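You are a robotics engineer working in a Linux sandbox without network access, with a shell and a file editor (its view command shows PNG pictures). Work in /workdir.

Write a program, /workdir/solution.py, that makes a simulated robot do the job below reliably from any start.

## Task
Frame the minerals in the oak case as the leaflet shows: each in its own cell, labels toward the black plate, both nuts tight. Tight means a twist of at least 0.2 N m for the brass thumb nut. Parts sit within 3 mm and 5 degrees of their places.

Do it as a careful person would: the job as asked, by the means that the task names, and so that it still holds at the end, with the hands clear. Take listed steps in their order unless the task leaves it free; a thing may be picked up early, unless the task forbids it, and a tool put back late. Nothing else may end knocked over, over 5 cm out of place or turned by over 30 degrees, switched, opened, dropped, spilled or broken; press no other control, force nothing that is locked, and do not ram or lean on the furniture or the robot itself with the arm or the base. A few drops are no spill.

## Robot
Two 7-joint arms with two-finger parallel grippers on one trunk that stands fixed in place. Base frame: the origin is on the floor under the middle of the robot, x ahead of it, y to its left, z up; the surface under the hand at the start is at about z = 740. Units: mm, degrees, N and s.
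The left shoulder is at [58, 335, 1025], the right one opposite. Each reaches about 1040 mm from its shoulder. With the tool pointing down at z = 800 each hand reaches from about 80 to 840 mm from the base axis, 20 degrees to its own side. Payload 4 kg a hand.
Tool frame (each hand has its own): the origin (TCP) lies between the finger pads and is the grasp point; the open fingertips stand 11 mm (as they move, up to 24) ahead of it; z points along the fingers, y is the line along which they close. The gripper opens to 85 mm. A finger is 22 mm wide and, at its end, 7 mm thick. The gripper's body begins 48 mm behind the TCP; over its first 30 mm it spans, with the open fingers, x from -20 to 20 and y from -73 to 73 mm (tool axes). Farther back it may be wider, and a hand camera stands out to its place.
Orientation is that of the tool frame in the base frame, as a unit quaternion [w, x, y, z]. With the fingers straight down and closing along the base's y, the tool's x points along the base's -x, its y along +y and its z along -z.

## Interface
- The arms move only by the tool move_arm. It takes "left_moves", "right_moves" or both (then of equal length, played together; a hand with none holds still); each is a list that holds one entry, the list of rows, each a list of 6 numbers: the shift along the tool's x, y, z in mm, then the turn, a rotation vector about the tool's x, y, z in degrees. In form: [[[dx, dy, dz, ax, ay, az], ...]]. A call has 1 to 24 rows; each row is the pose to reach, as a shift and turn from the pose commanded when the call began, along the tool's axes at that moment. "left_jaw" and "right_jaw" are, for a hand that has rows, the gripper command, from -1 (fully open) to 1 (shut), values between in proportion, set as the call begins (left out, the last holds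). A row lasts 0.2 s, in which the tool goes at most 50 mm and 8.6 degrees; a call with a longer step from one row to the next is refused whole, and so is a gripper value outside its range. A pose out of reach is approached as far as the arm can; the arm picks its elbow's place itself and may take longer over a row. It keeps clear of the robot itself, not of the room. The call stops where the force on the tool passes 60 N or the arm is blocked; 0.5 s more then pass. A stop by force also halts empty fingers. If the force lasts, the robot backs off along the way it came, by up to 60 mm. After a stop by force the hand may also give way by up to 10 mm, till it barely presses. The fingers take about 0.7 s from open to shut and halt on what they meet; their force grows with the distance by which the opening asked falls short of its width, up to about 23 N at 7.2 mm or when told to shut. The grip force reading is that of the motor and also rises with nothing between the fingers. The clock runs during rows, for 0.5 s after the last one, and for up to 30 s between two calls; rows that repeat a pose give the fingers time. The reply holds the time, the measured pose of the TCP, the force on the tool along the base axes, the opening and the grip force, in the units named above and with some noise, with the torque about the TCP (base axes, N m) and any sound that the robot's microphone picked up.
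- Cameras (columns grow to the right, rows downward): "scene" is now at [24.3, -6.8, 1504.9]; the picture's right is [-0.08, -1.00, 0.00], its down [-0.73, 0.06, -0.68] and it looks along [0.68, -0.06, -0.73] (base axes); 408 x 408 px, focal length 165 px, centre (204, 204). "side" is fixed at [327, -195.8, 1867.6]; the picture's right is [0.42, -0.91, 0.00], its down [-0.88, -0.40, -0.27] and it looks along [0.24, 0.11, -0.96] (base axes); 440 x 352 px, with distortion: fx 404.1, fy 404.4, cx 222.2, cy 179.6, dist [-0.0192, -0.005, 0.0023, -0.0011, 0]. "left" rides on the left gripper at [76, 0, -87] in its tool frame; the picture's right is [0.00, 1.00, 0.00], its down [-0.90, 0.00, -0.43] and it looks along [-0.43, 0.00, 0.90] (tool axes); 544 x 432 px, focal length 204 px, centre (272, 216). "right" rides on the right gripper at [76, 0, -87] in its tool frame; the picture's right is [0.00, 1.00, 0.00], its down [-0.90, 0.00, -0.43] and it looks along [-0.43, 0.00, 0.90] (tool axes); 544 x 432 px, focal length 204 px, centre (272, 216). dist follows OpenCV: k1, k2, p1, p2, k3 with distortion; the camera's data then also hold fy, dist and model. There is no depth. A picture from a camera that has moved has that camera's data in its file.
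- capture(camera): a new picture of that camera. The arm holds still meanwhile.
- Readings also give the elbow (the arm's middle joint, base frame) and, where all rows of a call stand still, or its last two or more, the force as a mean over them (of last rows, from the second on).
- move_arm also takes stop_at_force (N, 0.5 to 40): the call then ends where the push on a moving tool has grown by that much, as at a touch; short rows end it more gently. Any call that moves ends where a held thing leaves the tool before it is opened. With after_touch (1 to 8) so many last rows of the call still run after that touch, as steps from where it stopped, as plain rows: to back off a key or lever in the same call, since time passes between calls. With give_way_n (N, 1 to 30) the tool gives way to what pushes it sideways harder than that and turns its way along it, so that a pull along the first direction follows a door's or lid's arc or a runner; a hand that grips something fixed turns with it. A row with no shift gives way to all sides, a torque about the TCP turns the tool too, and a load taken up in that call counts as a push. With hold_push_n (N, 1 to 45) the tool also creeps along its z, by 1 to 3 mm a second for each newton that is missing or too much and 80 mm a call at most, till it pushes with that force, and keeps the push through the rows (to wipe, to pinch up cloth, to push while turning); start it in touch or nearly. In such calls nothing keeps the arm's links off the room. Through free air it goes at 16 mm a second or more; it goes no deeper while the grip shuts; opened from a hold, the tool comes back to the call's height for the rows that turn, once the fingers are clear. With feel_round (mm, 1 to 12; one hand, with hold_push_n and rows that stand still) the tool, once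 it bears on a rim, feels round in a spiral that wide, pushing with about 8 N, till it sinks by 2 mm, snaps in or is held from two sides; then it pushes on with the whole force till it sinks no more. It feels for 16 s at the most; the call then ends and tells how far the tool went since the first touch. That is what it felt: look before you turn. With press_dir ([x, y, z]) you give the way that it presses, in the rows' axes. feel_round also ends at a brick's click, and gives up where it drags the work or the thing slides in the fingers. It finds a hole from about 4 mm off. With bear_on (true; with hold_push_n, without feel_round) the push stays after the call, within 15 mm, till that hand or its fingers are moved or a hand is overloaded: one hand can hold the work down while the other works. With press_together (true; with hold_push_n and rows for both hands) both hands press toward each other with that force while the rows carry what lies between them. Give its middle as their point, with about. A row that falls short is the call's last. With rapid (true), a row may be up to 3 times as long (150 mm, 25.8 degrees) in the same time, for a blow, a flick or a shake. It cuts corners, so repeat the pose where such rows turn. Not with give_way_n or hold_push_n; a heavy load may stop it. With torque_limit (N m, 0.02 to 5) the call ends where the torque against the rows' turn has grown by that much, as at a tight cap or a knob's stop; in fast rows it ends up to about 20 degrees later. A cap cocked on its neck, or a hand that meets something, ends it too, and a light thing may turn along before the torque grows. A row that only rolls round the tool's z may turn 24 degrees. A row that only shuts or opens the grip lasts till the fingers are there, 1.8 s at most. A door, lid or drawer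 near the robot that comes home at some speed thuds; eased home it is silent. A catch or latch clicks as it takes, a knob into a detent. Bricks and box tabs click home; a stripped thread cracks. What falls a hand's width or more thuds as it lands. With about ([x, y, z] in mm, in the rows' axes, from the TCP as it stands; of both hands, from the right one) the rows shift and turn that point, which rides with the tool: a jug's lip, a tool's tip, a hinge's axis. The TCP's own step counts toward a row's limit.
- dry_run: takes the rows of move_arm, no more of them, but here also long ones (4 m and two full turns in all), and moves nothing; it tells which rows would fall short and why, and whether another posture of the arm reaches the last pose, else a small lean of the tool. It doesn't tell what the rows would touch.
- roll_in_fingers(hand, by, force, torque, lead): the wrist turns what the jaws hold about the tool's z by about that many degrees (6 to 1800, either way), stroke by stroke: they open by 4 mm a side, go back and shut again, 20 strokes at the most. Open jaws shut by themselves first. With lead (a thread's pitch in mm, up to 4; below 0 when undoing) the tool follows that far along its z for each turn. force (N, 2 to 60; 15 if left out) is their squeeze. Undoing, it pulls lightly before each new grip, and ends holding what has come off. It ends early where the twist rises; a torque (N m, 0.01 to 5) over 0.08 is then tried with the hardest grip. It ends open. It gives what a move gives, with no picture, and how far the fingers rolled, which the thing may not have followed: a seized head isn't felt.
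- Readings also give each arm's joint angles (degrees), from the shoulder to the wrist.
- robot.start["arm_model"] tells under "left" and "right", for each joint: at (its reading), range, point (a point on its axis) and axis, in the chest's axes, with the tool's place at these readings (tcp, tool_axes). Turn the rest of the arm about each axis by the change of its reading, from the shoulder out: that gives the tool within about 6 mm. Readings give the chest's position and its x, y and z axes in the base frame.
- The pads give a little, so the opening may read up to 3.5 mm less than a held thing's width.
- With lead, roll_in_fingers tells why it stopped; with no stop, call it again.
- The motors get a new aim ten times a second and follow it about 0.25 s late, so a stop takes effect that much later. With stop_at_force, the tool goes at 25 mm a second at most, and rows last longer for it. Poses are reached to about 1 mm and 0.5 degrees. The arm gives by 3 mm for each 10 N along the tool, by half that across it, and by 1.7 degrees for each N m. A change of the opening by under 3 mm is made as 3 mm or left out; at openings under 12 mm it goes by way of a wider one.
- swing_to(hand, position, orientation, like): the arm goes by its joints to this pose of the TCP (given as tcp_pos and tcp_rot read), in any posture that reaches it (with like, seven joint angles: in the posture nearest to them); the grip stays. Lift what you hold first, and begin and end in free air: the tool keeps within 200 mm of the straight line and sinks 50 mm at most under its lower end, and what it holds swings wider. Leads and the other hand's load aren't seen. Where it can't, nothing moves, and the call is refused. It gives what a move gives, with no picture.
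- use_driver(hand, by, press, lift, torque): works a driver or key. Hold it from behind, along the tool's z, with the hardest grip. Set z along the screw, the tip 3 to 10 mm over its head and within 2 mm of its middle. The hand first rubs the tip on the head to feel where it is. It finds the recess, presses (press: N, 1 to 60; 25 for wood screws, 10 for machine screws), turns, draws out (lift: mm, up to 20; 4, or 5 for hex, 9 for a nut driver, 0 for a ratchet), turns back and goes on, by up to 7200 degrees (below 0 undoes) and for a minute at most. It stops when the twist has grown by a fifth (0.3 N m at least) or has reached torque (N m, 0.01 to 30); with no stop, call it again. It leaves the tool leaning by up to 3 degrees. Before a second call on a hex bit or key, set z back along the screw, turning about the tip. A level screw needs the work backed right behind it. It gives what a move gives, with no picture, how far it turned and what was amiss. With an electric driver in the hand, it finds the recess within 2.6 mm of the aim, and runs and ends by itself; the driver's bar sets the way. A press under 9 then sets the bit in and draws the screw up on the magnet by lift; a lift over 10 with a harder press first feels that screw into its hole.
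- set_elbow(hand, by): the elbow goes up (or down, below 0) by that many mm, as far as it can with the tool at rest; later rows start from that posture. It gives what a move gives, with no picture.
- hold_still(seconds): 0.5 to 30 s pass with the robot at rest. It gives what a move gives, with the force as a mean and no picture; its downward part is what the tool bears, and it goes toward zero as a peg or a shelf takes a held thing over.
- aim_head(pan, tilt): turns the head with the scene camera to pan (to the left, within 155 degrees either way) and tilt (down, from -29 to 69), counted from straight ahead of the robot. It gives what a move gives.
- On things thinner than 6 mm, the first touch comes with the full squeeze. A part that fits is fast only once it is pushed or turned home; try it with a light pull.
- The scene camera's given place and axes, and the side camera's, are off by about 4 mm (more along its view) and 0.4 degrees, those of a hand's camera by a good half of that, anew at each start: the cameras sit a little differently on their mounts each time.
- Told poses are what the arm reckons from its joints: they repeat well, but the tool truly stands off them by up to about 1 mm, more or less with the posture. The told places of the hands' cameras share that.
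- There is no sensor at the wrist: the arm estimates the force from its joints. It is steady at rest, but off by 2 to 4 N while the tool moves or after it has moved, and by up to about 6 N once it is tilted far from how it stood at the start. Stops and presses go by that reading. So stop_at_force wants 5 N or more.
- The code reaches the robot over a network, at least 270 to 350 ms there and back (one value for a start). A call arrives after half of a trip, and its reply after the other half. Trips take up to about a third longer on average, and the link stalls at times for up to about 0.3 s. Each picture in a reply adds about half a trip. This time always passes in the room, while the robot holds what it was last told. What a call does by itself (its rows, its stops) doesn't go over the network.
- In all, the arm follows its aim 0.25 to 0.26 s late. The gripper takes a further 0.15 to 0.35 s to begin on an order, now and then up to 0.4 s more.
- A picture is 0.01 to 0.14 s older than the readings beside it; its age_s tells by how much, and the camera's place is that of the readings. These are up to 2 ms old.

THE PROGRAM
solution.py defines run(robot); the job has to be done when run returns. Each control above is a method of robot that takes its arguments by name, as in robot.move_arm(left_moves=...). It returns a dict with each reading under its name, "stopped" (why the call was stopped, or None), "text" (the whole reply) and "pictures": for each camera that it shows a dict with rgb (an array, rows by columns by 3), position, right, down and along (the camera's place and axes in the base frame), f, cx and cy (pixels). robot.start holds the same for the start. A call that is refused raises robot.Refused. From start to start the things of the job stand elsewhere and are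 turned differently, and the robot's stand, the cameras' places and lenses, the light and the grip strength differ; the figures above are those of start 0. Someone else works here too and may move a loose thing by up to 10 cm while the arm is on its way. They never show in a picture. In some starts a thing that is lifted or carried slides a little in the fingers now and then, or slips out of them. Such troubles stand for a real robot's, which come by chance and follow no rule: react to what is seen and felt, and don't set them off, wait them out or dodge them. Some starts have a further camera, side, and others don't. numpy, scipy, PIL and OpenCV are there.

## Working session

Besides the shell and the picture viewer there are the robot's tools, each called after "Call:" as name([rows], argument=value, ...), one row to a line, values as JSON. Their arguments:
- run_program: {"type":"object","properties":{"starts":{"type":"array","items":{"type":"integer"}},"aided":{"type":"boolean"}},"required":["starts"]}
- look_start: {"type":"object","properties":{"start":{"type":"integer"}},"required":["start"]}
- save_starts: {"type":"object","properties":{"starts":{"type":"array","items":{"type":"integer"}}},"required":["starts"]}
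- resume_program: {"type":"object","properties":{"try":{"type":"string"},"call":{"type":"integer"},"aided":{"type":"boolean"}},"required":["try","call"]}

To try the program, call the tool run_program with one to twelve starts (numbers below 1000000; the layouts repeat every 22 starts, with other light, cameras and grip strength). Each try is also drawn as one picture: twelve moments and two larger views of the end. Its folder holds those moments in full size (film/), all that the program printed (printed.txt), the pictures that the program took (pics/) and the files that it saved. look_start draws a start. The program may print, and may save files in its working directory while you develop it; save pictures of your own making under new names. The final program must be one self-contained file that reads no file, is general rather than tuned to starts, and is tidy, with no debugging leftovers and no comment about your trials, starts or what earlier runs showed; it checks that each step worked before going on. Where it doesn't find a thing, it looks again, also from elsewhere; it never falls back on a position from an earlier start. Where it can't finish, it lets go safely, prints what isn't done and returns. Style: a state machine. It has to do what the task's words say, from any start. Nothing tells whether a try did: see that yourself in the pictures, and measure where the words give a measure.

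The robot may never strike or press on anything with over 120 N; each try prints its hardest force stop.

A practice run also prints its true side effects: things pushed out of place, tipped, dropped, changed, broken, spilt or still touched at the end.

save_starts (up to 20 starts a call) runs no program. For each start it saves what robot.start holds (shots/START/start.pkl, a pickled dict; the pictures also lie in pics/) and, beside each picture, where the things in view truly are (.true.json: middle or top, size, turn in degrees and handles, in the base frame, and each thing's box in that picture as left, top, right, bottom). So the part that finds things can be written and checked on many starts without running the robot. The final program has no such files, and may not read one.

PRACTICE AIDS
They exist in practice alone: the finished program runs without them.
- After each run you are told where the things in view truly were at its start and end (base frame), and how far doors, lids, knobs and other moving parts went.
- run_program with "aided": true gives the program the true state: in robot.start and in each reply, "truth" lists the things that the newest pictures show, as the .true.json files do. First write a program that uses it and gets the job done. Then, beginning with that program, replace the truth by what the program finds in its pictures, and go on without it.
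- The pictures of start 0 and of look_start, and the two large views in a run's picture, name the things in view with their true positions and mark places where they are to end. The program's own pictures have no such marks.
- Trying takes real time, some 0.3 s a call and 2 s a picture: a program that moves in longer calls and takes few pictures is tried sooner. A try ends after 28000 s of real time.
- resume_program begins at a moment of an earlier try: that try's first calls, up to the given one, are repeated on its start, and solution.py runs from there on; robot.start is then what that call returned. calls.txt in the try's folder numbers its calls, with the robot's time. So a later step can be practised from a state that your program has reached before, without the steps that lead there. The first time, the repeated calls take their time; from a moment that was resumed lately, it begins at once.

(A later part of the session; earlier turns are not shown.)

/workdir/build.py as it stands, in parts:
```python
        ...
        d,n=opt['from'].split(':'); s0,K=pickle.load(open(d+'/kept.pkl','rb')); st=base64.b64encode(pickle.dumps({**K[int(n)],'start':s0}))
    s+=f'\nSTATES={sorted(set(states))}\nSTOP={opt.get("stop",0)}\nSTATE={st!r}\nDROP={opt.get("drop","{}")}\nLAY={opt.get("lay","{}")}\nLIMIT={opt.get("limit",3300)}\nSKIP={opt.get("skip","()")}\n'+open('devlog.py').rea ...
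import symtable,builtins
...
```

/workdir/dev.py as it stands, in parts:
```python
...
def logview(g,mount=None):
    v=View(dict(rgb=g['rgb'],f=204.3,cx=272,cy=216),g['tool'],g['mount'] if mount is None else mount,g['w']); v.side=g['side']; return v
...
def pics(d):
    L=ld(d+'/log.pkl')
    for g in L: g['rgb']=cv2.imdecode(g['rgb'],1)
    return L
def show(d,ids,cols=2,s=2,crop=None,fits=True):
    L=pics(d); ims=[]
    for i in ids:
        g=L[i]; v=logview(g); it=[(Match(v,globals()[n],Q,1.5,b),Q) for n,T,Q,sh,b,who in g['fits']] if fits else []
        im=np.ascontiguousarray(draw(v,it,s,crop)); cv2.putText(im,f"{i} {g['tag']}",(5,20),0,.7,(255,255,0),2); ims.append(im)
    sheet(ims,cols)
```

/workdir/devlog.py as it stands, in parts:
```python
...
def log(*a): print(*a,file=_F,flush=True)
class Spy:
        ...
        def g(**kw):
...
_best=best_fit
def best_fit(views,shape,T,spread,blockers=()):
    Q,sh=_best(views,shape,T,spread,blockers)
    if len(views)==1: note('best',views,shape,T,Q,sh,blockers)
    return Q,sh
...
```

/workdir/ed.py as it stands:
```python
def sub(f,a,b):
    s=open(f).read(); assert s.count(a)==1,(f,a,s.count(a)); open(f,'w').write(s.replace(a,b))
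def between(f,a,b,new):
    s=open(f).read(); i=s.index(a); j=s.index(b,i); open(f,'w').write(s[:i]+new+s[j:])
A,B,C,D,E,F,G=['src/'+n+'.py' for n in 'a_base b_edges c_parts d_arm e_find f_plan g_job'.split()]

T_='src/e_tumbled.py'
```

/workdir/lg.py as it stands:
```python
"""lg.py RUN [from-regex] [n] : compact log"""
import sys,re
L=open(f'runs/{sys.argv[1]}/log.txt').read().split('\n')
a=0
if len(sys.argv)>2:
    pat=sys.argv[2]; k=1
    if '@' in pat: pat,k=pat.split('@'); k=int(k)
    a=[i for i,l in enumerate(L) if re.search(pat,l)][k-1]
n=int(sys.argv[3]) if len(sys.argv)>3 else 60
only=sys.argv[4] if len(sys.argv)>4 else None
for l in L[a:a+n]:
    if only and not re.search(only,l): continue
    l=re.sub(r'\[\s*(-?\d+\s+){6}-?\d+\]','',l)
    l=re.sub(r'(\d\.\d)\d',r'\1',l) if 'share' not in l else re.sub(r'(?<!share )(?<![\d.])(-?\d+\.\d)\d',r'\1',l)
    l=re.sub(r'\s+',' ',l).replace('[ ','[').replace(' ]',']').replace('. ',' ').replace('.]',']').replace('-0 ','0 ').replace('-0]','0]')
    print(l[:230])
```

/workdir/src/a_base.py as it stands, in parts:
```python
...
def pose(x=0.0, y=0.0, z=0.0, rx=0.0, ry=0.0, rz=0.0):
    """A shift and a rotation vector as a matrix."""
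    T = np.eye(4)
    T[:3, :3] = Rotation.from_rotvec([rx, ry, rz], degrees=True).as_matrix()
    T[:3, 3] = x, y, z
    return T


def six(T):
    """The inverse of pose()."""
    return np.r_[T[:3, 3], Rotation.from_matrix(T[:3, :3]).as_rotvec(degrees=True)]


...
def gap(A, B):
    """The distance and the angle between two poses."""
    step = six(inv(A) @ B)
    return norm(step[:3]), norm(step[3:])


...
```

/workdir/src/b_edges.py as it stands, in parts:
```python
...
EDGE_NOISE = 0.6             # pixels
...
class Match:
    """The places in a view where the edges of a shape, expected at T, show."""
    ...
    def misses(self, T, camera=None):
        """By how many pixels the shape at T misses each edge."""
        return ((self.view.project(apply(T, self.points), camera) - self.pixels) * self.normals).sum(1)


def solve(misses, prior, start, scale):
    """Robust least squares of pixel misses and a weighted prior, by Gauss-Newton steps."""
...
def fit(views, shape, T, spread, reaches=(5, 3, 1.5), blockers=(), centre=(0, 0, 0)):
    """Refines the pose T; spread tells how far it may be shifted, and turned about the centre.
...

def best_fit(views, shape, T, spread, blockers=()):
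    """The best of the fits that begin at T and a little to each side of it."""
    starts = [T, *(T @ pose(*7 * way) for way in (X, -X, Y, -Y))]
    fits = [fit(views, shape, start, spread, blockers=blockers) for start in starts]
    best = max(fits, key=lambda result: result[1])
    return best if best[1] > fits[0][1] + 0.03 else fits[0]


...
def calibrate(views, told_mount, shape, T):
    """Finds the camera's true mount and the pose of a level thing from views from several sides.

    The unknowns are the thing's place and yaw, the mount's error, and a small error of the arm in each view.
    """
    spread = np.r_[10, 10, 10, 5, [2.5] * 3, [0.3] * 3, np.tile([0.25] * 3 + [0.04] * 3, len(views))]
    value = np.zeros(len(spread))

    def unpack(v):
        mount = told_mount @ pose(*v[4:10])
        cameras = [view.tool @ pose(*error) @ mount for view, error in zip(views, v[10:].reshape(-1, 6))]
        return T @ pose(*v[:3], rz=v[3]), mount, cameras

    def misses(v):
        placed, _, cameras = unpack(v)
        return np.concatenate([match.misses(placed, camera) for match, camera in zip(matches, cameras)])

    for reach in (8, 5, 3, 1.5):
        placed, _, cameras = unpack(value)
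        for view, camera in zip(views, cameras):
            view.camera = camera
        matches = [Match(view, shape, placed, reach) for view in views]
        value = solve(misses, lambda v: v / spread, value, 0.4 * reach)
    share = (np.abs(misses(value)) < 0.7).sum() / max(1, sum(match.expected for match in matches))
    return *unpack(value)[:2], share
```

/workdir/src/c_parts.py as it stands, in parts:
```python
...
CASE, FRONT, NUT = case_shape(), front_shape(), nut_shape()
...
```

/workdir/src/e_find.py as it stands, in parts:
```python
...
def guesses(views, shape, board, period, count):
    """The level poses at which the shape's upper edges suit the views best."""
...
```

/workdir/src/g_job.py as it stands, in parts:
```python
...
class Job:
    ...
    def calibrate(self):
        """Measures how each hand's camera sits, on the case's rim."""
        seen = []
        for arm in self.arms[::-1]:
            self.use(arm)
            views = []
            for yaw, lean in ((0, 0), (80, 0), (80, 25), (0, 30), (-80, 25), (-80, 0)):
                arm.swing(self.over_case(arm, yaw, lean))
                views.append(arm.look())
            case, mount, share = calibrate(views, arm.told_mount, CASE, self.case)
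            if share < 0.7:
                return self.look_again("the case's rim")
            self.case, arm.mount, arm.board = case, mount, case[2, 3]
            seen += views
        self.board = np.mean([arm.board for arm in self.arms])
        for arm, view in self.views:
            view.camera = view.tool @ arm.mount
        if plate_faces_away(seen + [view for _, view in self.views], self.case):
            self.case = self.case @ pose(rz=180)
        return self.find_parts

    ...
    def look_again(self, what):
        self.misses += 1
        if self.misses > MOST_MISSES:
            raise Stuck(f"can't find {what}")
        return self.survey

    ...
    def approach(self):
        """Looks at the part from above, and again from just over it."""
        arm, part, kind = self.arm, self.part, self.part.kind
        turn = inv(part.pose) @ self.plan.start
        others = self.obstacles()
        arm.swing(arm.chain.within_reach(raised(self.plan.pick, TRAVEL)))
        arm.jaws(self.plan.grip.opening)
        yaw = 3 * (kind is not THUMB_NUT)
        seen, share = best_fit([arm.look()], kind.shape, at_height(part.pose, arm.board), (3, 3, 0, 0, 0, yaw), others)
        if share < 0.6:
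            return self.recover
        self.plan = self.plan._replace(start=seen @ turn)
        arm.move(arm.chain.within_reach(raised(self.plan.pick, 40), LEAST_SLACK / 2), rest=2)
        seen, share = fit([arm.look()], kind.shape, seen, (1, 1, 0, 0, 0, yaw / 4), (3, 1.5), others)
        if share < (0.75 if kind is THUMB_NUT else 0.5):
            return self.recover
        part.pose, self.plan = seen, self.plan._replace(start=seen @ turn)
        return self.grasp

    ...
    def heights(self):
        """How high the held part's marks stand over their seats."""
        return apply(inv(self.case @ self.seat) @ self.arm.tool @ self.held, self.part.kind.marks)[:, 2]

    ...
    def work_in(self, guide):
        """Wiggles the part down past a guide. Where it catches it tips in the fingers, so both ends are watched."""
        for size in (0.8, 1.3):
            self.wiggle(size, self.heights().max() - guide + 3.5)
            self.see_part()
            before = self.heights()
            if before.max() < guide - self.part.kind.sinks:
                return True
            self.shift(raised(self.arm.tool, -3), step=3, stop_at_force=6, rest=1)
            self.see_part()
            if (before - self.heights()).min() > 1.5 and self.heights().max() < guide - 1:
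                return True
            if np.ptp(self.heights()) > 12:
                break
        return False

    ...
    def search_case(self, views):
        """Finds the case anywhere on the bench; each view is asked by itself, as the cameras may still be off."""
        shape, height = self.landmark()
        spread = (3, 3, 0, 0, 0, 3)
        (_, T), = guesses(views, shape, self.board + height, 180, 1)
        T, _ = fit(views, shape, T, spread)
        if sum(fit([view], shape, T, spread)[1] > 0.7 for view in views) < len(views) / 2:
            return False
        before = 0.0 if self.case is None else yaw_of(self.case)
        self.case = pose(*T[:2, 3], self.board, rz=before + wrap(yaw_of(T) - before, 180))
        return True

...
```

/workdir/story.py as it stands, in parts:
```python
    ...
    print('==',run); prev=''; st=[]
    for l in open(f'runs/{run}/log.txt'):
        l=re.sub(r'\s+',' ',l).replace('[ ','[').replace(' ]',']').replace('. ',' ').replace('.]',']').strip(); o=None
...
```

```bash
cd /workdir && cat > t.py <<'E'
from dev import *
for run,n in(('041_start10',4),('041_start14',3),('041_start11',1),('041_start12',1),('041_start13',1),('041_start8',1)):
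    L=pics('runs/'+run); S=[g for g in L if g['tag'].startswith('survey')]
    for k in range(n):
        V=[logview(g) for g in S[8*k:8*k+8]]
        (sc,T),=guesses(V,CASE,749,180,1); T2,sh=fit(V,CASE,T,(3,3,0,0,0,3))
        print(run,k,round(float(sc),2),six(T)[[0,1,5]],six(T2)[[0,1,5]],round(sh,2),np.array([fit([v],CASE,T2,(3,3,0,0,0,3))[1] for v in V]))
show('runs/041_start10',[0,2,4,6],2,1)
E
python t.py; grep -h "  cal " runs/041*/log.txt | cut -c1-150
```

```text
041_start10 0 0.89 [580.    34.     7.28] [580.11  33.87   7.39] 0.55 [0.56 0.62 0.71 0.73 0.59 0.57 0.61 0.55]
041_start10 1 0.9 [580.    34.     7.28] [579.99  33.22   7.37] 0.44 [0.52 0.62 0.51 0.59 0.48 0.56 0.62 0.52]
041_start10 2 0.85 [580.    34.     7.28] [580.36  33.74   7.41] 0.39 [0.47 0.78 0.96 0.53 0.49 0.6  0.79 0.5 ]
041_start10 3 0.89 [580.    34.     7.28] [580.34  33.95   7.34] 0.45 [0.67 0.62 0.6  0.81 0.78 0.66 0.54 0.77]
041_start14 0 0.82 [582.   -70.     1.04] [581.66 -73.03   1.05] 0.56 [0.91 0.91 0.66 0.81 0.51 0.48 0.51 0.52]
041_start14 1 0.83 [582.   -72.     1.04] [581.08 -72.68   1.12] 0.52 [0.84 0.88 0.62 0.82 0.5  0.34 0.36 0.5 ]
041_start14 2 0.84 [582.   -70.     1.04] [581.75 -71.87   1.05] 0.49 [0.79 0.99 0.96 0.84 0.53 0.35 0.94 0.52]
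041_start11 0 0.94 [562.   -64.     7.28] [561.57 -63.28   7.2 ] 0.82 [0.92 0.93 0.78 0.97 0.98 1.   0.99 0.98]
041_start12 0 0.94 [568.   -84.   175.84] [567.13 -82.75 175.76] 0.88 [1.   0.99 0.99 0.99 0.84 0.99 0.97 0.88]
041_start13 0 0.94 [ 592.  -172.   174.8] [ 591.74 -171.4   174.9 ] 0.7 [0.99 0.99 0.99 0.97 0.95 0.99 1.   0.95]
041_start8 0 0.94 [602.   -34.   166.47] [601.32 -32.67 166.8 ] 0.83 [0.84 0.96 0.62 0.97 0.98 0.98 1.   0.97]
    cal [562.78 -65.22 748.21   0.     0.     7.25] [ 1.73 -1.58  2.63 -0.06  0.21 -0.  ] 0.99
    cal [563.22 -66.15 749.04   0.     0.     7.26] [ 0.26 -1.87  1.81 -0.13  0.3  -0.01] 0.99
    cal [568.68 -82.08 747.91   0.     0.    -4.24] [-0.59 -2.19  2.48  0.   -0.1   0.03] 0.99
    cal [568.51 -82.44 748.93   0.     0.    -4.27] [ 0.02  0.98  0.17  0.32 -0.02  0.1 ] 1.0
    cal [ 592.89 -171.23  748.77    0.      0.     -4.72] [-1.94 -0.36  2.55  0.08  0.06 -0.09] 0.99
    cal [ 593.33 -172.64  749.88    0.      0.     -4.9 ] [ 0.92 -2.08 -1.    0.03  0.07 -0.27] 0.99
    cal [581.76 -71.46 748.66   0.     0.     0.83] [ 1.96  0.75 -4.92 -0.12  0.1   0.22] 0.99
    cal [581.58 -70.18 748.22   0.     0.     0.97] [-1.99 -0.11 -1.34 -0.12 -0.06  0.1 ] 0.98
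    cal [602.73 -31.42 748.63   0.     0.   -13.19] [-2.5  -0.    1.25  0.19  0.24 -0.02] 0.98
    cal [602.27 -31.19 748.38   0.     0.   -12.99] [-0.77 -1.29 -1.89 -0.19 -0.01 -0.21] 0.99
```

View /workdir/v/a.png

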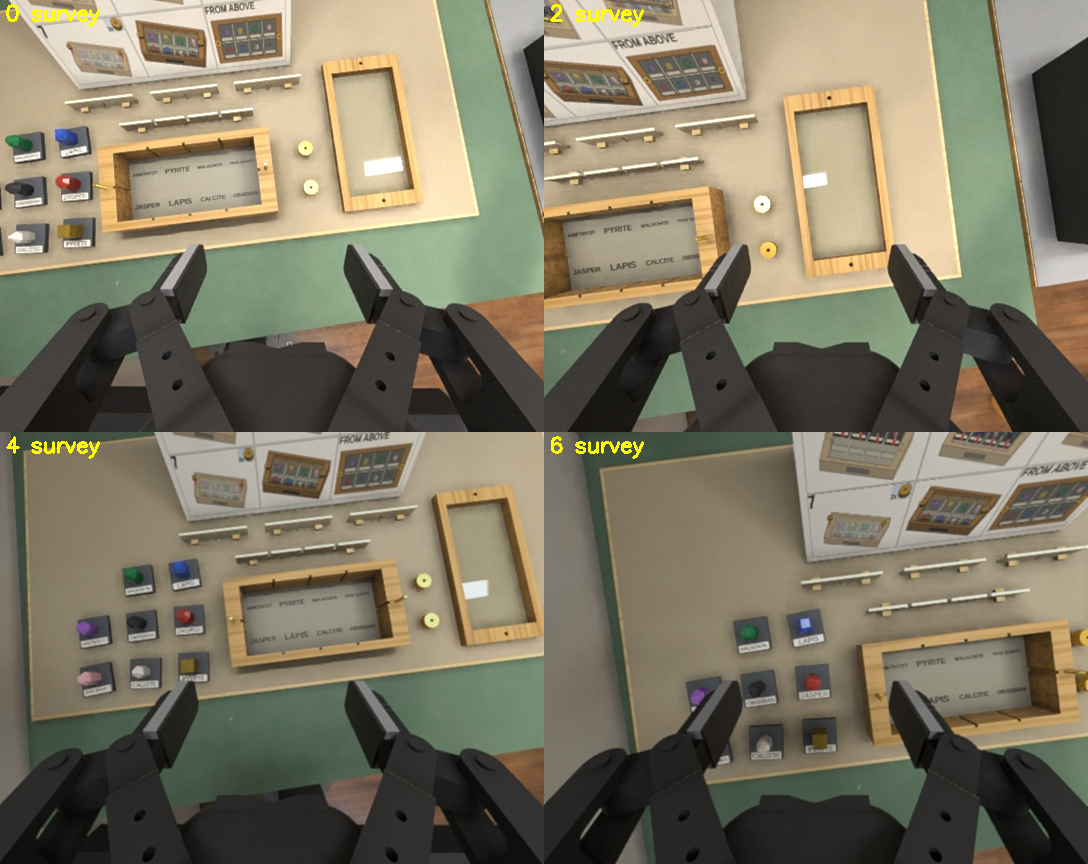

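```bash
cd /workdir && cat > t.py <<'E'
from dev import *
for run,n in(('041_start10',4),('041_start14',3),('041_start11',1),('041_start13',1),('041_start8',1)):
    L=pics('runs/'+run); S=[g for g in L if g['tag'].startswith('survey')]
    for k in range(n):
        V=[logview(g) for g in S[8*k:8*k+8]]
        for sc,T in guesses(V,CASE,749,180,2):
            T2,sh=fit(V,CASE,T,(3,3,0,0,0,3)); r=[fit([v],CASE,T2,(4,4,4,0,0,3),(8,5,3,1.5)) for v in V]
            print(run,k,round(float(sc),2),six(T2)[[0,1,5]].round(),round(sh,2),np.array([x[1] for x in r]),np.array([x[0][2,3]-749 for x in r]).round())
E
python t.py; grep -h "  cal " runs/*/log.txt | python -c "
import sys,re,numpy as np
A=np.array([[float(x) for x in re.findall(r'\[([^\]]*)\]',l)[1].split()] for l in sys.stdin]); A=np.unique(A.round(0 if 0 else 1),axis=0); print(len(A),A.std(0).round(2),abs(A).max(0))"
```

```text
041_start10 0 0.89 [580.  34.   7.] 0.55 [0.99 1.   1.   0.99 1.   0.99 0.99 0.98] [-5. -6. -7. -4.  5.  6.  6.  5.]
041_start10 0 0.5 [573.  88.   7.] 0.4 [0.57 0.63 0.71 0.56 0.59 0.61 0.51 0.53] [-4. -6. -7. -4.  5.  5.  4.  5.]
041_start10 1 0.9 [580.  33.   7.] 0.44 [0.99 1.   1.   0.98 0.99 1.   0.99 0.98] [-5. -6. -6. -3.  5.  6.  5.  5.]
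041_start10 1 0.53 [587. -23.   7.] 0.3 [0.55 0.67 0.54 0.58 0.61 0.74 0.65 0.54] [-4. -6. -6. -4.  5.  5.  5.  5.]
041_start10 2 0.85 [580.  34.   7.] 0.39 [1.   1.   0.99 0.98 1.   1.   1.   0.99] [-6. -6. -6. -4.  5.  5.  6.  5.]
041_start10 2 0.49 [588. -25.   7.] 0.3 [0.62 0.4  0.62 0.56 0.53 0.71 0.8  0.54] [-5. -6. -4. -4.  4.  5.  1.  5.]
041_start10 3 0.89 [580.  34.   7.] 0.45 [0.98 0.99 1.   0.98 0.99 0.99 0.99 0.98] [-5. -6. -6. -4.  5.  6.  6.  5.]
041_start10 3 0.51 [573.  89.   7.] 0.32 [0.57 0.66 0.73 0.51 0.6  0.6  0.54 0.53] [-4. -6. -6. -3.  5.  5.  5.  5.]
041_start14 0 0.82 [582. -73.   1.] 0.56 [0.98 0.99 1.   0.84 1.   1.   1.   1.  ] [-2. -3. -2. -1. -5. -6. -6. -5.]
041_start14 0 0.5 [ 583. -125.    1.] 0.41 [0.59 0.57 0.48 0.51 0.63 0.68 0.69 0.58] [-2. -2. -3.  1. -5. -6. -6. -5.]
041_start14 1 0.83 [581. -73.   1.] 0.52 [0.96 0.98 0.99 0.98 0.99 1.   1.   0.98] [-1. -2. -2. -2. -6. -6. -6. -5.]
041_start14 1 0.52 [ 582. -126.    1.] 0.37 [0.5  0.59 0.53 0.61 0.6  0.6  0.51 0.61] [-0. -1. -2. -2. -6. -5. -6. -4.]
041_start14 2 0.84 [582. -72.   1.] 0.49 [1.   1.   1.   0.99 1.   0.99 1.   0.99] [-2. -3. -2. -2. -6. -6. -6. -5.]
041_start14 2 0.54 [ 583. -124.    1.] 0.38 [0.51 0.62 0.66 0.54 0.59 0.54 0.71 0.58] [-2. -3.  3. -1. -5. -6. -1. -5.]
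041_start11 0 0.94 [562. -63.   7.] 0.82 [0.99 0.99 0.92 0.99 1.   1.   0.99 0.98] [2. 4. 4. 2. 1. 0. 0. 1.]
041_start11 0 0.53 [ 569. -125.    7.] 0.53 [0.55 0.54 0.48 0.57 0.6  0.67 0.68 0.57] [1. 4. 1. 1. 0. 0. 0. 2.]
041_start13 0 0.94 [ 592. -171.  175.] 0.7 [0.99 0.99 1.   0.98 0.97 1.   1.   0.98] [-1.  0. -0. -1.  2.  2.  2.  2.]
041_start13 0 0.53 [ 586. -233.  175.] 0.47 [0.6  0.62 0.59 0.63 0.68 0.29 0.37 0.63] [-1. -1. -1. -1.  1.  1.  2.  2.]
041_start8 0 0.94 [601. -33. 167.] 0.83 [0.99 0.98 0.99 0.98 0.98 0.99 1.   0.97] [-3. -3. -3. -2.  0. -2. -1. -1.]
041_start8 0 0.52 [615.  28. 167.] 0.53 [0.57 0.72 0.78 0.57 0.62 0.63 0.63 0.58] [-3. -3. -3. -2.  0. -2. -1. -1.]
57 [1.45 1.43 2.61 0.11 0.19 0.13] [4.6 2.9 7.1 0.3 0.3 0.3]
```

```bash
cd /workdir && cat > t.py <<'E'
from ed import *
sub(G,"""        spread = (3, 3, 0, 0, 0, 3)
        (_, T), = guesses(views, shape, self.board + height, 180, 1)
        T, _ = fit(views, shape, T, spread)
        if sum(fit([view], shape, T, spread)[1] > 0.7 for view in views) < len(views) / 2:
""","""        (_, T), = guesses(views, shape, self.board + height, 180, 1)
        T, _ = fit(views, shape, T, (3, 3, 0, 0, 0, 3))
        if np.median([fit([view], shape, T, (4, 4, 4, 0, 0, 3), (8, 5, 3, 1.5))[1] for view in views]) < 0.72:
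""")
sub(B,"[2.5] * 3, [0.3] * 3","2, 2, 3.5, [0.3] * 3")
from dev import *
rng=np.random.default_rng(0)
for run in('041_start14','041_start11','041_start13','041_start8'):
    L=pics('runs/'+run); S=[g for g in L if g['tag'].startswith('calib')]
    cal=[[np.array(x.split(),float) for x in __import__('re').findall(r'\[([^\]]*)\]',l)] for l in open(f'runs/{run}/log.txt') if '  cal ' in l]
    for k in (0,1):
        out=[]
        for t in range(6):
            true=S[6*k]['mount']@pose(*cal[k][1]); told=true@pose(*rng.choice([-1,1],6)*[4,4,9,.5,.5,.5]); V=[logview(g,told) for g in S[6*k:6*k+6]]
            T,m,sh=calibrate(V,told,CASE,pose(*cal[k][0])@pose(*rng.choice([-1,1],2)*5))
            out.append(f'{sh:.2f}/{gap(m,true)[0]:.1f}/{gap(T,pose(*cal[k][0]))[0]:.1f}')
        print(run,k,*out)
E
python t.py; python lg.py 041_start8 '^set_in lapis' 22 | cut -c1-150;  python lg.py 041_start14 '^align long' 30 | cut -c1-190
```

```text
041_start14 0 0.99/0.2/0.1 0.71/1.1/0.5 0.74/5.6/4.9 0.42/14.5/5.5 0.61/7.2/5.1 0.80/3.4/3.4
041_start14 1 0.55/6.9/6.5 0.66/1.5/0.3 0.71/4.5/3.7 0.69/0.5/0.3 0.56/7.4/4.2 0.96/0.2/0.1
041_start11 0 0.40/10.8/4.7 0.55/0.9/3.0 0.91/0.4/0.4 0.57/4.5/4.1 0.61/1.5/1.2 0.71/0.6/0.5
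041_start11 1 0.40/9.3/6.2 0.69/4.7/4.4 0.76/1.5/1.1 0.99/0.1/0.1 0.99/0.1/0.1 0.88/0.1/0.1
041_start13 0 0.58/0.4/0.3 0.49/6.4/5.1 0.43/10.2/4.7 0.82/0.9/0.9 0.81/0.7/0.6 0.41/9.7/5.8
041_start13 1 0.59/6.5/5.2 0.55/5.4/4.1 0.65/1.4/2.2 0.71/3.2/1.7 0.65/1.6/0.5 0.58/3.2/1.6
041_start8 0 0.47/7.8/5.3 0.41/12.5/7.6 0.88/1.9/2.1 0.98/0.1/0.1 0.48/8.0/6.4 0.35/19.1/7.7
041_start8 1 0.74/0.4/0.1 0.59/6.5/2.7 0.56/8.0/9.1 0.51/4.8/3.8 0.51/9.3/8.8 0.57/7.1/5.2
set_in lapis [1385s]
 #363 settle<feel_past<<genexpr> l 856.9 [582.2 5.2 834.7] [-0.7 -5.3 -13.9] F [1.1 0 -0.2] w 20.5 22.9 
 #364 settle<feel_past<<genexpr> l 859.3 [582.1 5.4 834.7] [-0.8 -4.8 -13.9] F [-0.2 -0.2 0.9] w 20.5 22.8 
 #365 feel_past<<genexpr><set_in l 861.2 [582.4 5.1 833.9] [-0.8 -4.8 -13.9] F [-0.4 0.3 1.8] w 20.5 23.1 stopped in row 5 (left hand): TOUCH 
 #366 feel_past<<genexpr><set_in l 862.2 [580.3 5.6 837] [-0.8 -5.3 -13.9] F [0.2 0 -0.8] w 20.5 22.7 
 #367 settle<feel_past<<genexpr> l 864.7 [582.5 7 834.2] [-0.5 -4.8 -14.1] F [0.2 0.1 -0.8] w 20.5 23.0 
 #368 feel_past<<genexpr><set_in l 866.4 [582.9 6.8 833.7] [-0.5 -4.8 -14.1] F [-0.2 -0.2 0.1] w 20.5 23.0 stopped in row 4 (left hand): TOUCH 
 #369 feel_past<<genexpr><set_in l 867.7 [581.5 7 836.2] [-0.5 -5.2 -14] F [-0.1 0.3 -0.7] w 20.5 23.0 
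 #370 settle<feel_past<<genexpr> l 870.1 [581.4 4.4 835.3] [-0.8 -5.3 -13.7] F [-0.2 -0.7 -0.2] w 20.5 23.2 
 #371 feel_past<<genexpr><set_in l 871.8 [581.7 4.7 833.9] [-0.8 -5.3 -13.7] F [0.6 -0.7 0.9] w 20.5 22.7 stopped in row 4 (left hand): TOUCH 
 #372 feel_past<<genexpr><set_in l 873.0 [581.5 3.7 836.5] [-0.8 -4.7 -14.3] F [0 -0.5 -1.5] w 20.5 22.7 
 #373 settle<feel_past<<genexpr> l 875.4 [583.1 5.4 835] [-0.7 -5.3 -13.7] F [1.2 0.4 -1.8] w 20.5 22.8 
 #374 feel_past<<genexpr><set_in l 876.8 [583.4 5.4 833.8] [-0.7 -5.2 -13.7] F [1.2 0.1 0] w 20.5 22.6 stopped in row 3 (left hand): TOUCH 
 #375 feel_past<<genexpr><set_in l 877.8 [582.7 5.5 837.1] [-0.8 -5.2 -14.3] F [0.6 0.1 -1.6] w 20.5 22.5 
 #376 settle<feel_past<<genexpr> l 880.3 [580.8 5.4 834.5] [-0.2 -4.7 -13.7] F [0.4 -0.8 0.3] w 20.5 22.4 
 #377 feel_past<<genexpr><set_in l 882.1 [580.5 5.6 833.4] [-0.3 -4.7 -13.8] F [0.3 -0.8 -0.2] w 20.5 23.4 stopped in row 4 (left hand): TOUCH 
 #378 feel_past<<genexpr><set_in l 883.3 [580.4 6 837] [-0.8 -5.4 -13.7] F [-0.1 -0.7 -2.1] w 20.5 23.4 
draw_out lapis [1435s]
 #379 draw_out l 885.7 [580.1 6 872.1] [-0.8 -5.3 -13.8] F [-0.7 1 -2.1] w 20.5 23.1 
 PLAN lapis left aside ASIDE w 23/38 cost 2.2 tip [4 0 11.4] pitch 5 tilt 0 lean 5>5 to [59 210 0 0 0 0] yaw pick -9 put -13 slack 52 83
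carry lapis [1440s]
 #380 carry l 891.1 [710.9 159.2 868.2] [-0.3 -5.3 -13.9] F [-0.1 -1.3 -1.3] w 20.5 23.0 
align long divider [418s]
 pic38 see_part LONG_DIVIDER share 1.00 n 86 d [-0.4 0.3 0.0 1.8 -0.0 -0.1] inhand [-0.4 -0.2 0.5 1.8 -0.0 -0.1] seat [0.0 0.6 85.4 1.9 -0.0 0.0] TRUE tilt 0 foot 85 yaw 0
 pic38 refit_case CASE share 1.00 n 387 d [-0.0 0.1 0.1 0 0 -0.0] at [581.5 -70.0 748.4 0.9]
 #91 align r 298.1 [581.6 -75 828.3] [10.5 -10.2 90.1] F [1.4 1.9 1.5] w 4.0 22.8 
 pic39 see_part LONG_DIVIDER share 1.00 n 88 d [-0.0 -0.2 -0.0 -0.9 0 0.0] inhand [-0.4 -0.4 0.5 0.8 -0.0 -0.1] seat [-0.3 -0.0 45.0 -1.1 0.0 -0.4] TRUE tilt 2 foot 40 yaw 1
 pic39 refit_case CASE share 0.98 n 305 d [-0.3 -0.0 0.1 0 0 -0.0] at [581.2 -70.1 748.3 0.9]
insert long divider [426s]
 #93 settle<insert r 301.0 [582.1 -75.6 825.3] [11.4 -11.1 90.5] F [0.1 1 0] w 4.0 23.1 
 #94 wiggle<work_in<insert r 306.6 [581.4 -75.3 819.5] [11.3 -11.1 90.6] F [1.1 -0.1 0.5] w 4.0 22.6 
 pic40 see_part LONG_DIVIDER share 1.00 n 92 d [0.0 -0.3 -0.0 -1.8 0 -0.1] inhand [-0.3 -0.7 0.4 -0.9 -0.0 -0.2] seat [-0.2 -0.5 36.0 -1.8 -0.1 -0.0] TRUE tilt 1 foot 33 yaw 0
 #96 work_in<insert r 308.4 [581.7 -75.4 816.8] [11.3 -11 90.7] F [0.7 0.1 0.4] w 4.0 22.3 
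 pic41 see_part LONG_DIVIDER share 1.00 n 92 d [0.0 0.1 -0.0 0.7 0 -0.0] inhand [-0.3 -0.6 0.4 -0.2 -0.0 -0.2] seat [0.1 -0.0 33.6 -1.1 -0.0 0.0] TRUE tilt 1 foot 30 yaw 0
 #98 wiggle<work_in<insert r 314.5 [582 -75 817.1] [11.3 -11.1 90.6] F [1.2 0.5 -0.6] w 4.0 22.5 
 pic42 see_part LONG_DIVIDER share 1.00 n 86 d [-0.0 0.6 0.0 3.1 0 0.0] inhand [-0.4 0.0 0.4 2.9 -0.0 -0.1] seat [0.4 0.7 33.6 1.9 -0.2 0.0] TRUE tilt 1 foot 30 yaw 0
 #100 work_in<insert r 316.2 [582.2 -75.3 813.9] [11.1 -11.3 90.7] F [0.4 0.4 0.9] w 4.0 22.8 
 pic43 see_part LONG_DIVIDER share 1.00 n 92 d [0.0 -0.7 -0.1 -3.5 0 -0.0] inhand [-0.3 -0.7 0.3 -0.5 -0.0 -0.2] seat [0.8 -0.0 30.5 -1.5 -0.2 0] TRUE tilt 1 foot 28 yaw 0
draw_out long divider [469s]
 #102 draw_out r 317.9 [581.5 -76.4 817.5] [12.8 -12.3 90.3] F [0.1 1.7 -0.1] w 4.0 22.9 
 #103 draw_out r 319.7 [581.7 -75.5 833.8] [12.4 -11.9 90.5] F [1.3 1.6 -2.1] w 4.0 22.8 
 PLAN long divider right aside FIT w 4/18 cost 5.0 tip [0 0 6.3] pitch 15 tilt 0 lean 15>15 to [0 0 6 0 0 0] yaw pick 91 put 91 slack 59 178
carry long divider [476s]
 #104 carry r 320.9 [581 -75.6 861] [12.4 -11.9 90.5] F [0.6 1.8 -0.9] w 4.0 23.0 
 #105 carry r 322.3 [582 -76 869.1] [12.4 -11.9 90.5] F [-0.5 2.6 -1.4] w 4.0 23.1 
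align long divider [483s]
 pic44 see_part LONG_DIVIDER share 1.00 n 88 d [-0.0 0.2 0.0 1.3 0 0.1] inhand [-0.4 -0.4 0.3 0.7 -0.0 -0.1] seat [0.3 0.0 85.8 1.0 0.1 0.0] TRUE tilt 0 foot 85 yaw 0
 pic44 refit_case CASE share 1.00 n 388 d [0.2 0.1 0.0 0 0 0.0] at [581.4 -69.9 748.2 0.9]
 #107 align r 325.7 [581.9 -75.3 828.4] [11.3 -11.4 90.7] F [0 0.3 2.3] w 4.0 22.5 
 pic45 see_part LONG_DIVIDER share 1.00 n 86 d [0 0.4 0.0 1.9 0 0.0] inhand [-0.4 0 0.4 2.6 -0.0 -0.0] seat [0.3 0.1 45.1 1.9 -0.2 0.1] TRUE tilt 1 foot 42 yaw -0
 pic45 refit_case CASE share 0.99 n 307 d [-0.0 -0.3 0.2 0 0 0.0] at [581.4 -70.3 748.4 0.9]
insert long divider [493s]
```

```bash
cd /workdir && cat > t2.py <<'E'
from ed import *
sub(G,"""            if (before - self.heights()).min() > 1.5 and self.heights().max() < guide - 1:
""","""            both_sank = (before - self.heights()).min() > 1.5
            if self.heights().max() < guide - (1 if both_sank else 3.5):
""")
sub(B,"""def best_fit(views, shape, T, spread, blockers=()):""","""def best_fit(views, shape, T, spread, reaches=(5, 3, 1.5), blockers=()):""")
sub(B,"fit(views, shape, start, spread, blockers=blockers)","fit(views, shape, start, spread, reaches, blockers)")
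sub(G,"(3, 3, 0, 0, 0, yaw), others)","(3, 3, 0, 0, 0, yaw), blockers=others)")
sub('devlog.py',"""def best_fit(views,shape,T,spread,blockers=()):
    Q,sh=_best(views,shape,T,spread,blockers)
    if len(views)==1:""","""def best_fit(views,shape,T,spread,reaches=(5,3,1.5),blockers=()):
    Q,sh=_best(views,shape,T,spread,reaches,blockers)
    if len(views)==1 and shape is not CASE:""")
between(B,"    for reach in (8, 5, 3, 1.5):\n        placed, _, cameras","    share = (np.abs(misses(value))",'''    matches = [Match(view, shape, best_fit([view], shape, T, (5, 5, 5, 0.5, 0.5, 2), (10, 7, 5, 3, 1.5))[0], 1.5) for view in views]
    for scale in (10, 2, 0.6):
        value = solve(misses, lambda v: v / spread, value, scale)
    for view, camera in zip(views, unpack(value)[2]):
        view.camera = camera
''')
sub(G,"""            if share < 0.7:
                return self.look_again("the case's rim")""","""            if share < 0.85:
                return self.look_again("the case's rim")""")
E
python t2.py; sed -i '1,/^sub(B/d' t.py; head -3 t.py; time python t.py;  grep -h "  cal " runs/*/log.txt | awk '{print $NF}' | sort | uniq -c
```

```text
from dev import *
rng=np.random.default_rng(0)
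for run in('041_start14','041_start11','041_start13','041_start8'):
041_start14 0 0.99/0.2/0.1 0.99/0.1/0.1 0.99/0.1/0.1 0.87/0.2/0.1 0.92/0.5/0.4 0.99/0.2/0.2
041_start14 1 0.96/0.1/0.0 0.97/0.1/0.0 0.97/0.2/0.2 0.96/0.2/0.2 0.98/0.3/0.3 0.97/0.2/0.1
041_start11 0 0.80/0.4/0.1 0.98/0.1/0.1 0.98/0.3/0.3 0.93/0.3/0.4 0.85/0.2/0.3 0.98/0.4/0.3
041_start11 1 0.75/0.1/0.1 0.99/0.1/0.1 0.99/0.1/0.1 0.99/0.1/0.0 0.99/0.1/0.0 0.99/0.1/0.0
041_start13 0 0.94/0.6/0.6 0.99/0.1/0.1 0.76/9.8/9.3 0.98/0.5/0.5 0.99/0.2/0.2 0.92/0.7/0.6
041_start13 1 0.93/0.1/0.1 0.99/0.1/0.1 0.98/0.2/0.2 0.99/0.3/0.2 0.99/0.1/0.1 0.99/0.2/0.2
041_start8 0 0.88/0.5/0.6 0.97/0.3/0.2 0.97/0.1/0.0 0.97/0.1/0.1 0.96/0.1/0.0 0.98/0.2/0.2
041_start8 1 0.94/0.4/0.3 0.94/0.2/0.2 0.97/0.1/0.0 0.97/0.0/0.0 0.97/0.1/0.0 0.97/0.0/0.0
      4 0.94
      1 0.95
      5 0.97
     19 0.98
     18 0.99
     13 1.0
real	1m0.722s
user	1m13.483s
sys	0m0.163s
```

```bash
cd /workdir && cat > t2.py <<'E'
from ed import *
between(B,"    for scale in (10, 2, 0.6):","    share = (np.abs(misses(value))",'''    for reach in (8, 5, 3, 1.5):
        value = solve(misses, lambda v: v / spread, value, reach)
        placed, _, cameras = unpack(value)
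        for view, camera in zip(views, cameras):
            view.camera = camera
        matches = [Match(view, shape, placed, reach) for view in views]
    value = solve(misses, lambda v: v / spread, value, EDGE_NOISE)
''')
E
python t2.py; time python t.py; python build.py limit=9000
```

```text
041_start14 0 0.99/0.2/0.1 0.99/0.1/0.1 0.99/0.1/0.1 0.88/0.2/0.1 0.99/0.4/0.4 0.99/0.2/0.2
041_start14 1 0.97/0.1/0.0 0.97/0.1/0.0 0.97/0.2/0.2 0.97/0.2/0.2 0.97/0.3/0.3 0.97/0.2/0.1
041_start11 0 0.98/0.1/0.1 0.98/0.2/0.1 0.98/0.3/0.3 0.98/0.4/0.3 0.91/0.2/0.3 0.98/0.4/0.4
041_start11 1 0.88/0.1/0.0 0.99/0.1/0.1 0.99/0.1/0.1 0.99/0.1/0.1 0.99/0.1/0.1 0.99/0.1/0.1
041_start13 0 0.98/0.5/0.5 0.99/0.1/0.1 0.76/5.1/4.9 0.99/0.5/0.5 0.99/0.2/0.2 0.95/0.3/0.2
041_start13 1 0.99/0.1/0.1 0.99/0.1/0.1 0.99/0.3/0.2 0.99/0.3/0.2 0.99/0.1/0.1 0.99/0.2/0.2
041_start8 0 0.92/0.1/0.0 0.98/0.2/0.2 0.98/0.1/0.1 0.98/0.1/0.1 0.98/0.1/0.1 0.98/0.2/0.2
041_start8 1 0.97/0.3/0.3 0.97/0.1/0.1 0.98/0.1/0.0 0.98/0.1/0.0 0.98/0.1/0.0 0.98/0.1/0.0
undefined set() {'tag', 'start'} unused set() set()
2085 lines
real	1m11.120s
user	1m32.796s
sys	0m0.155s
```

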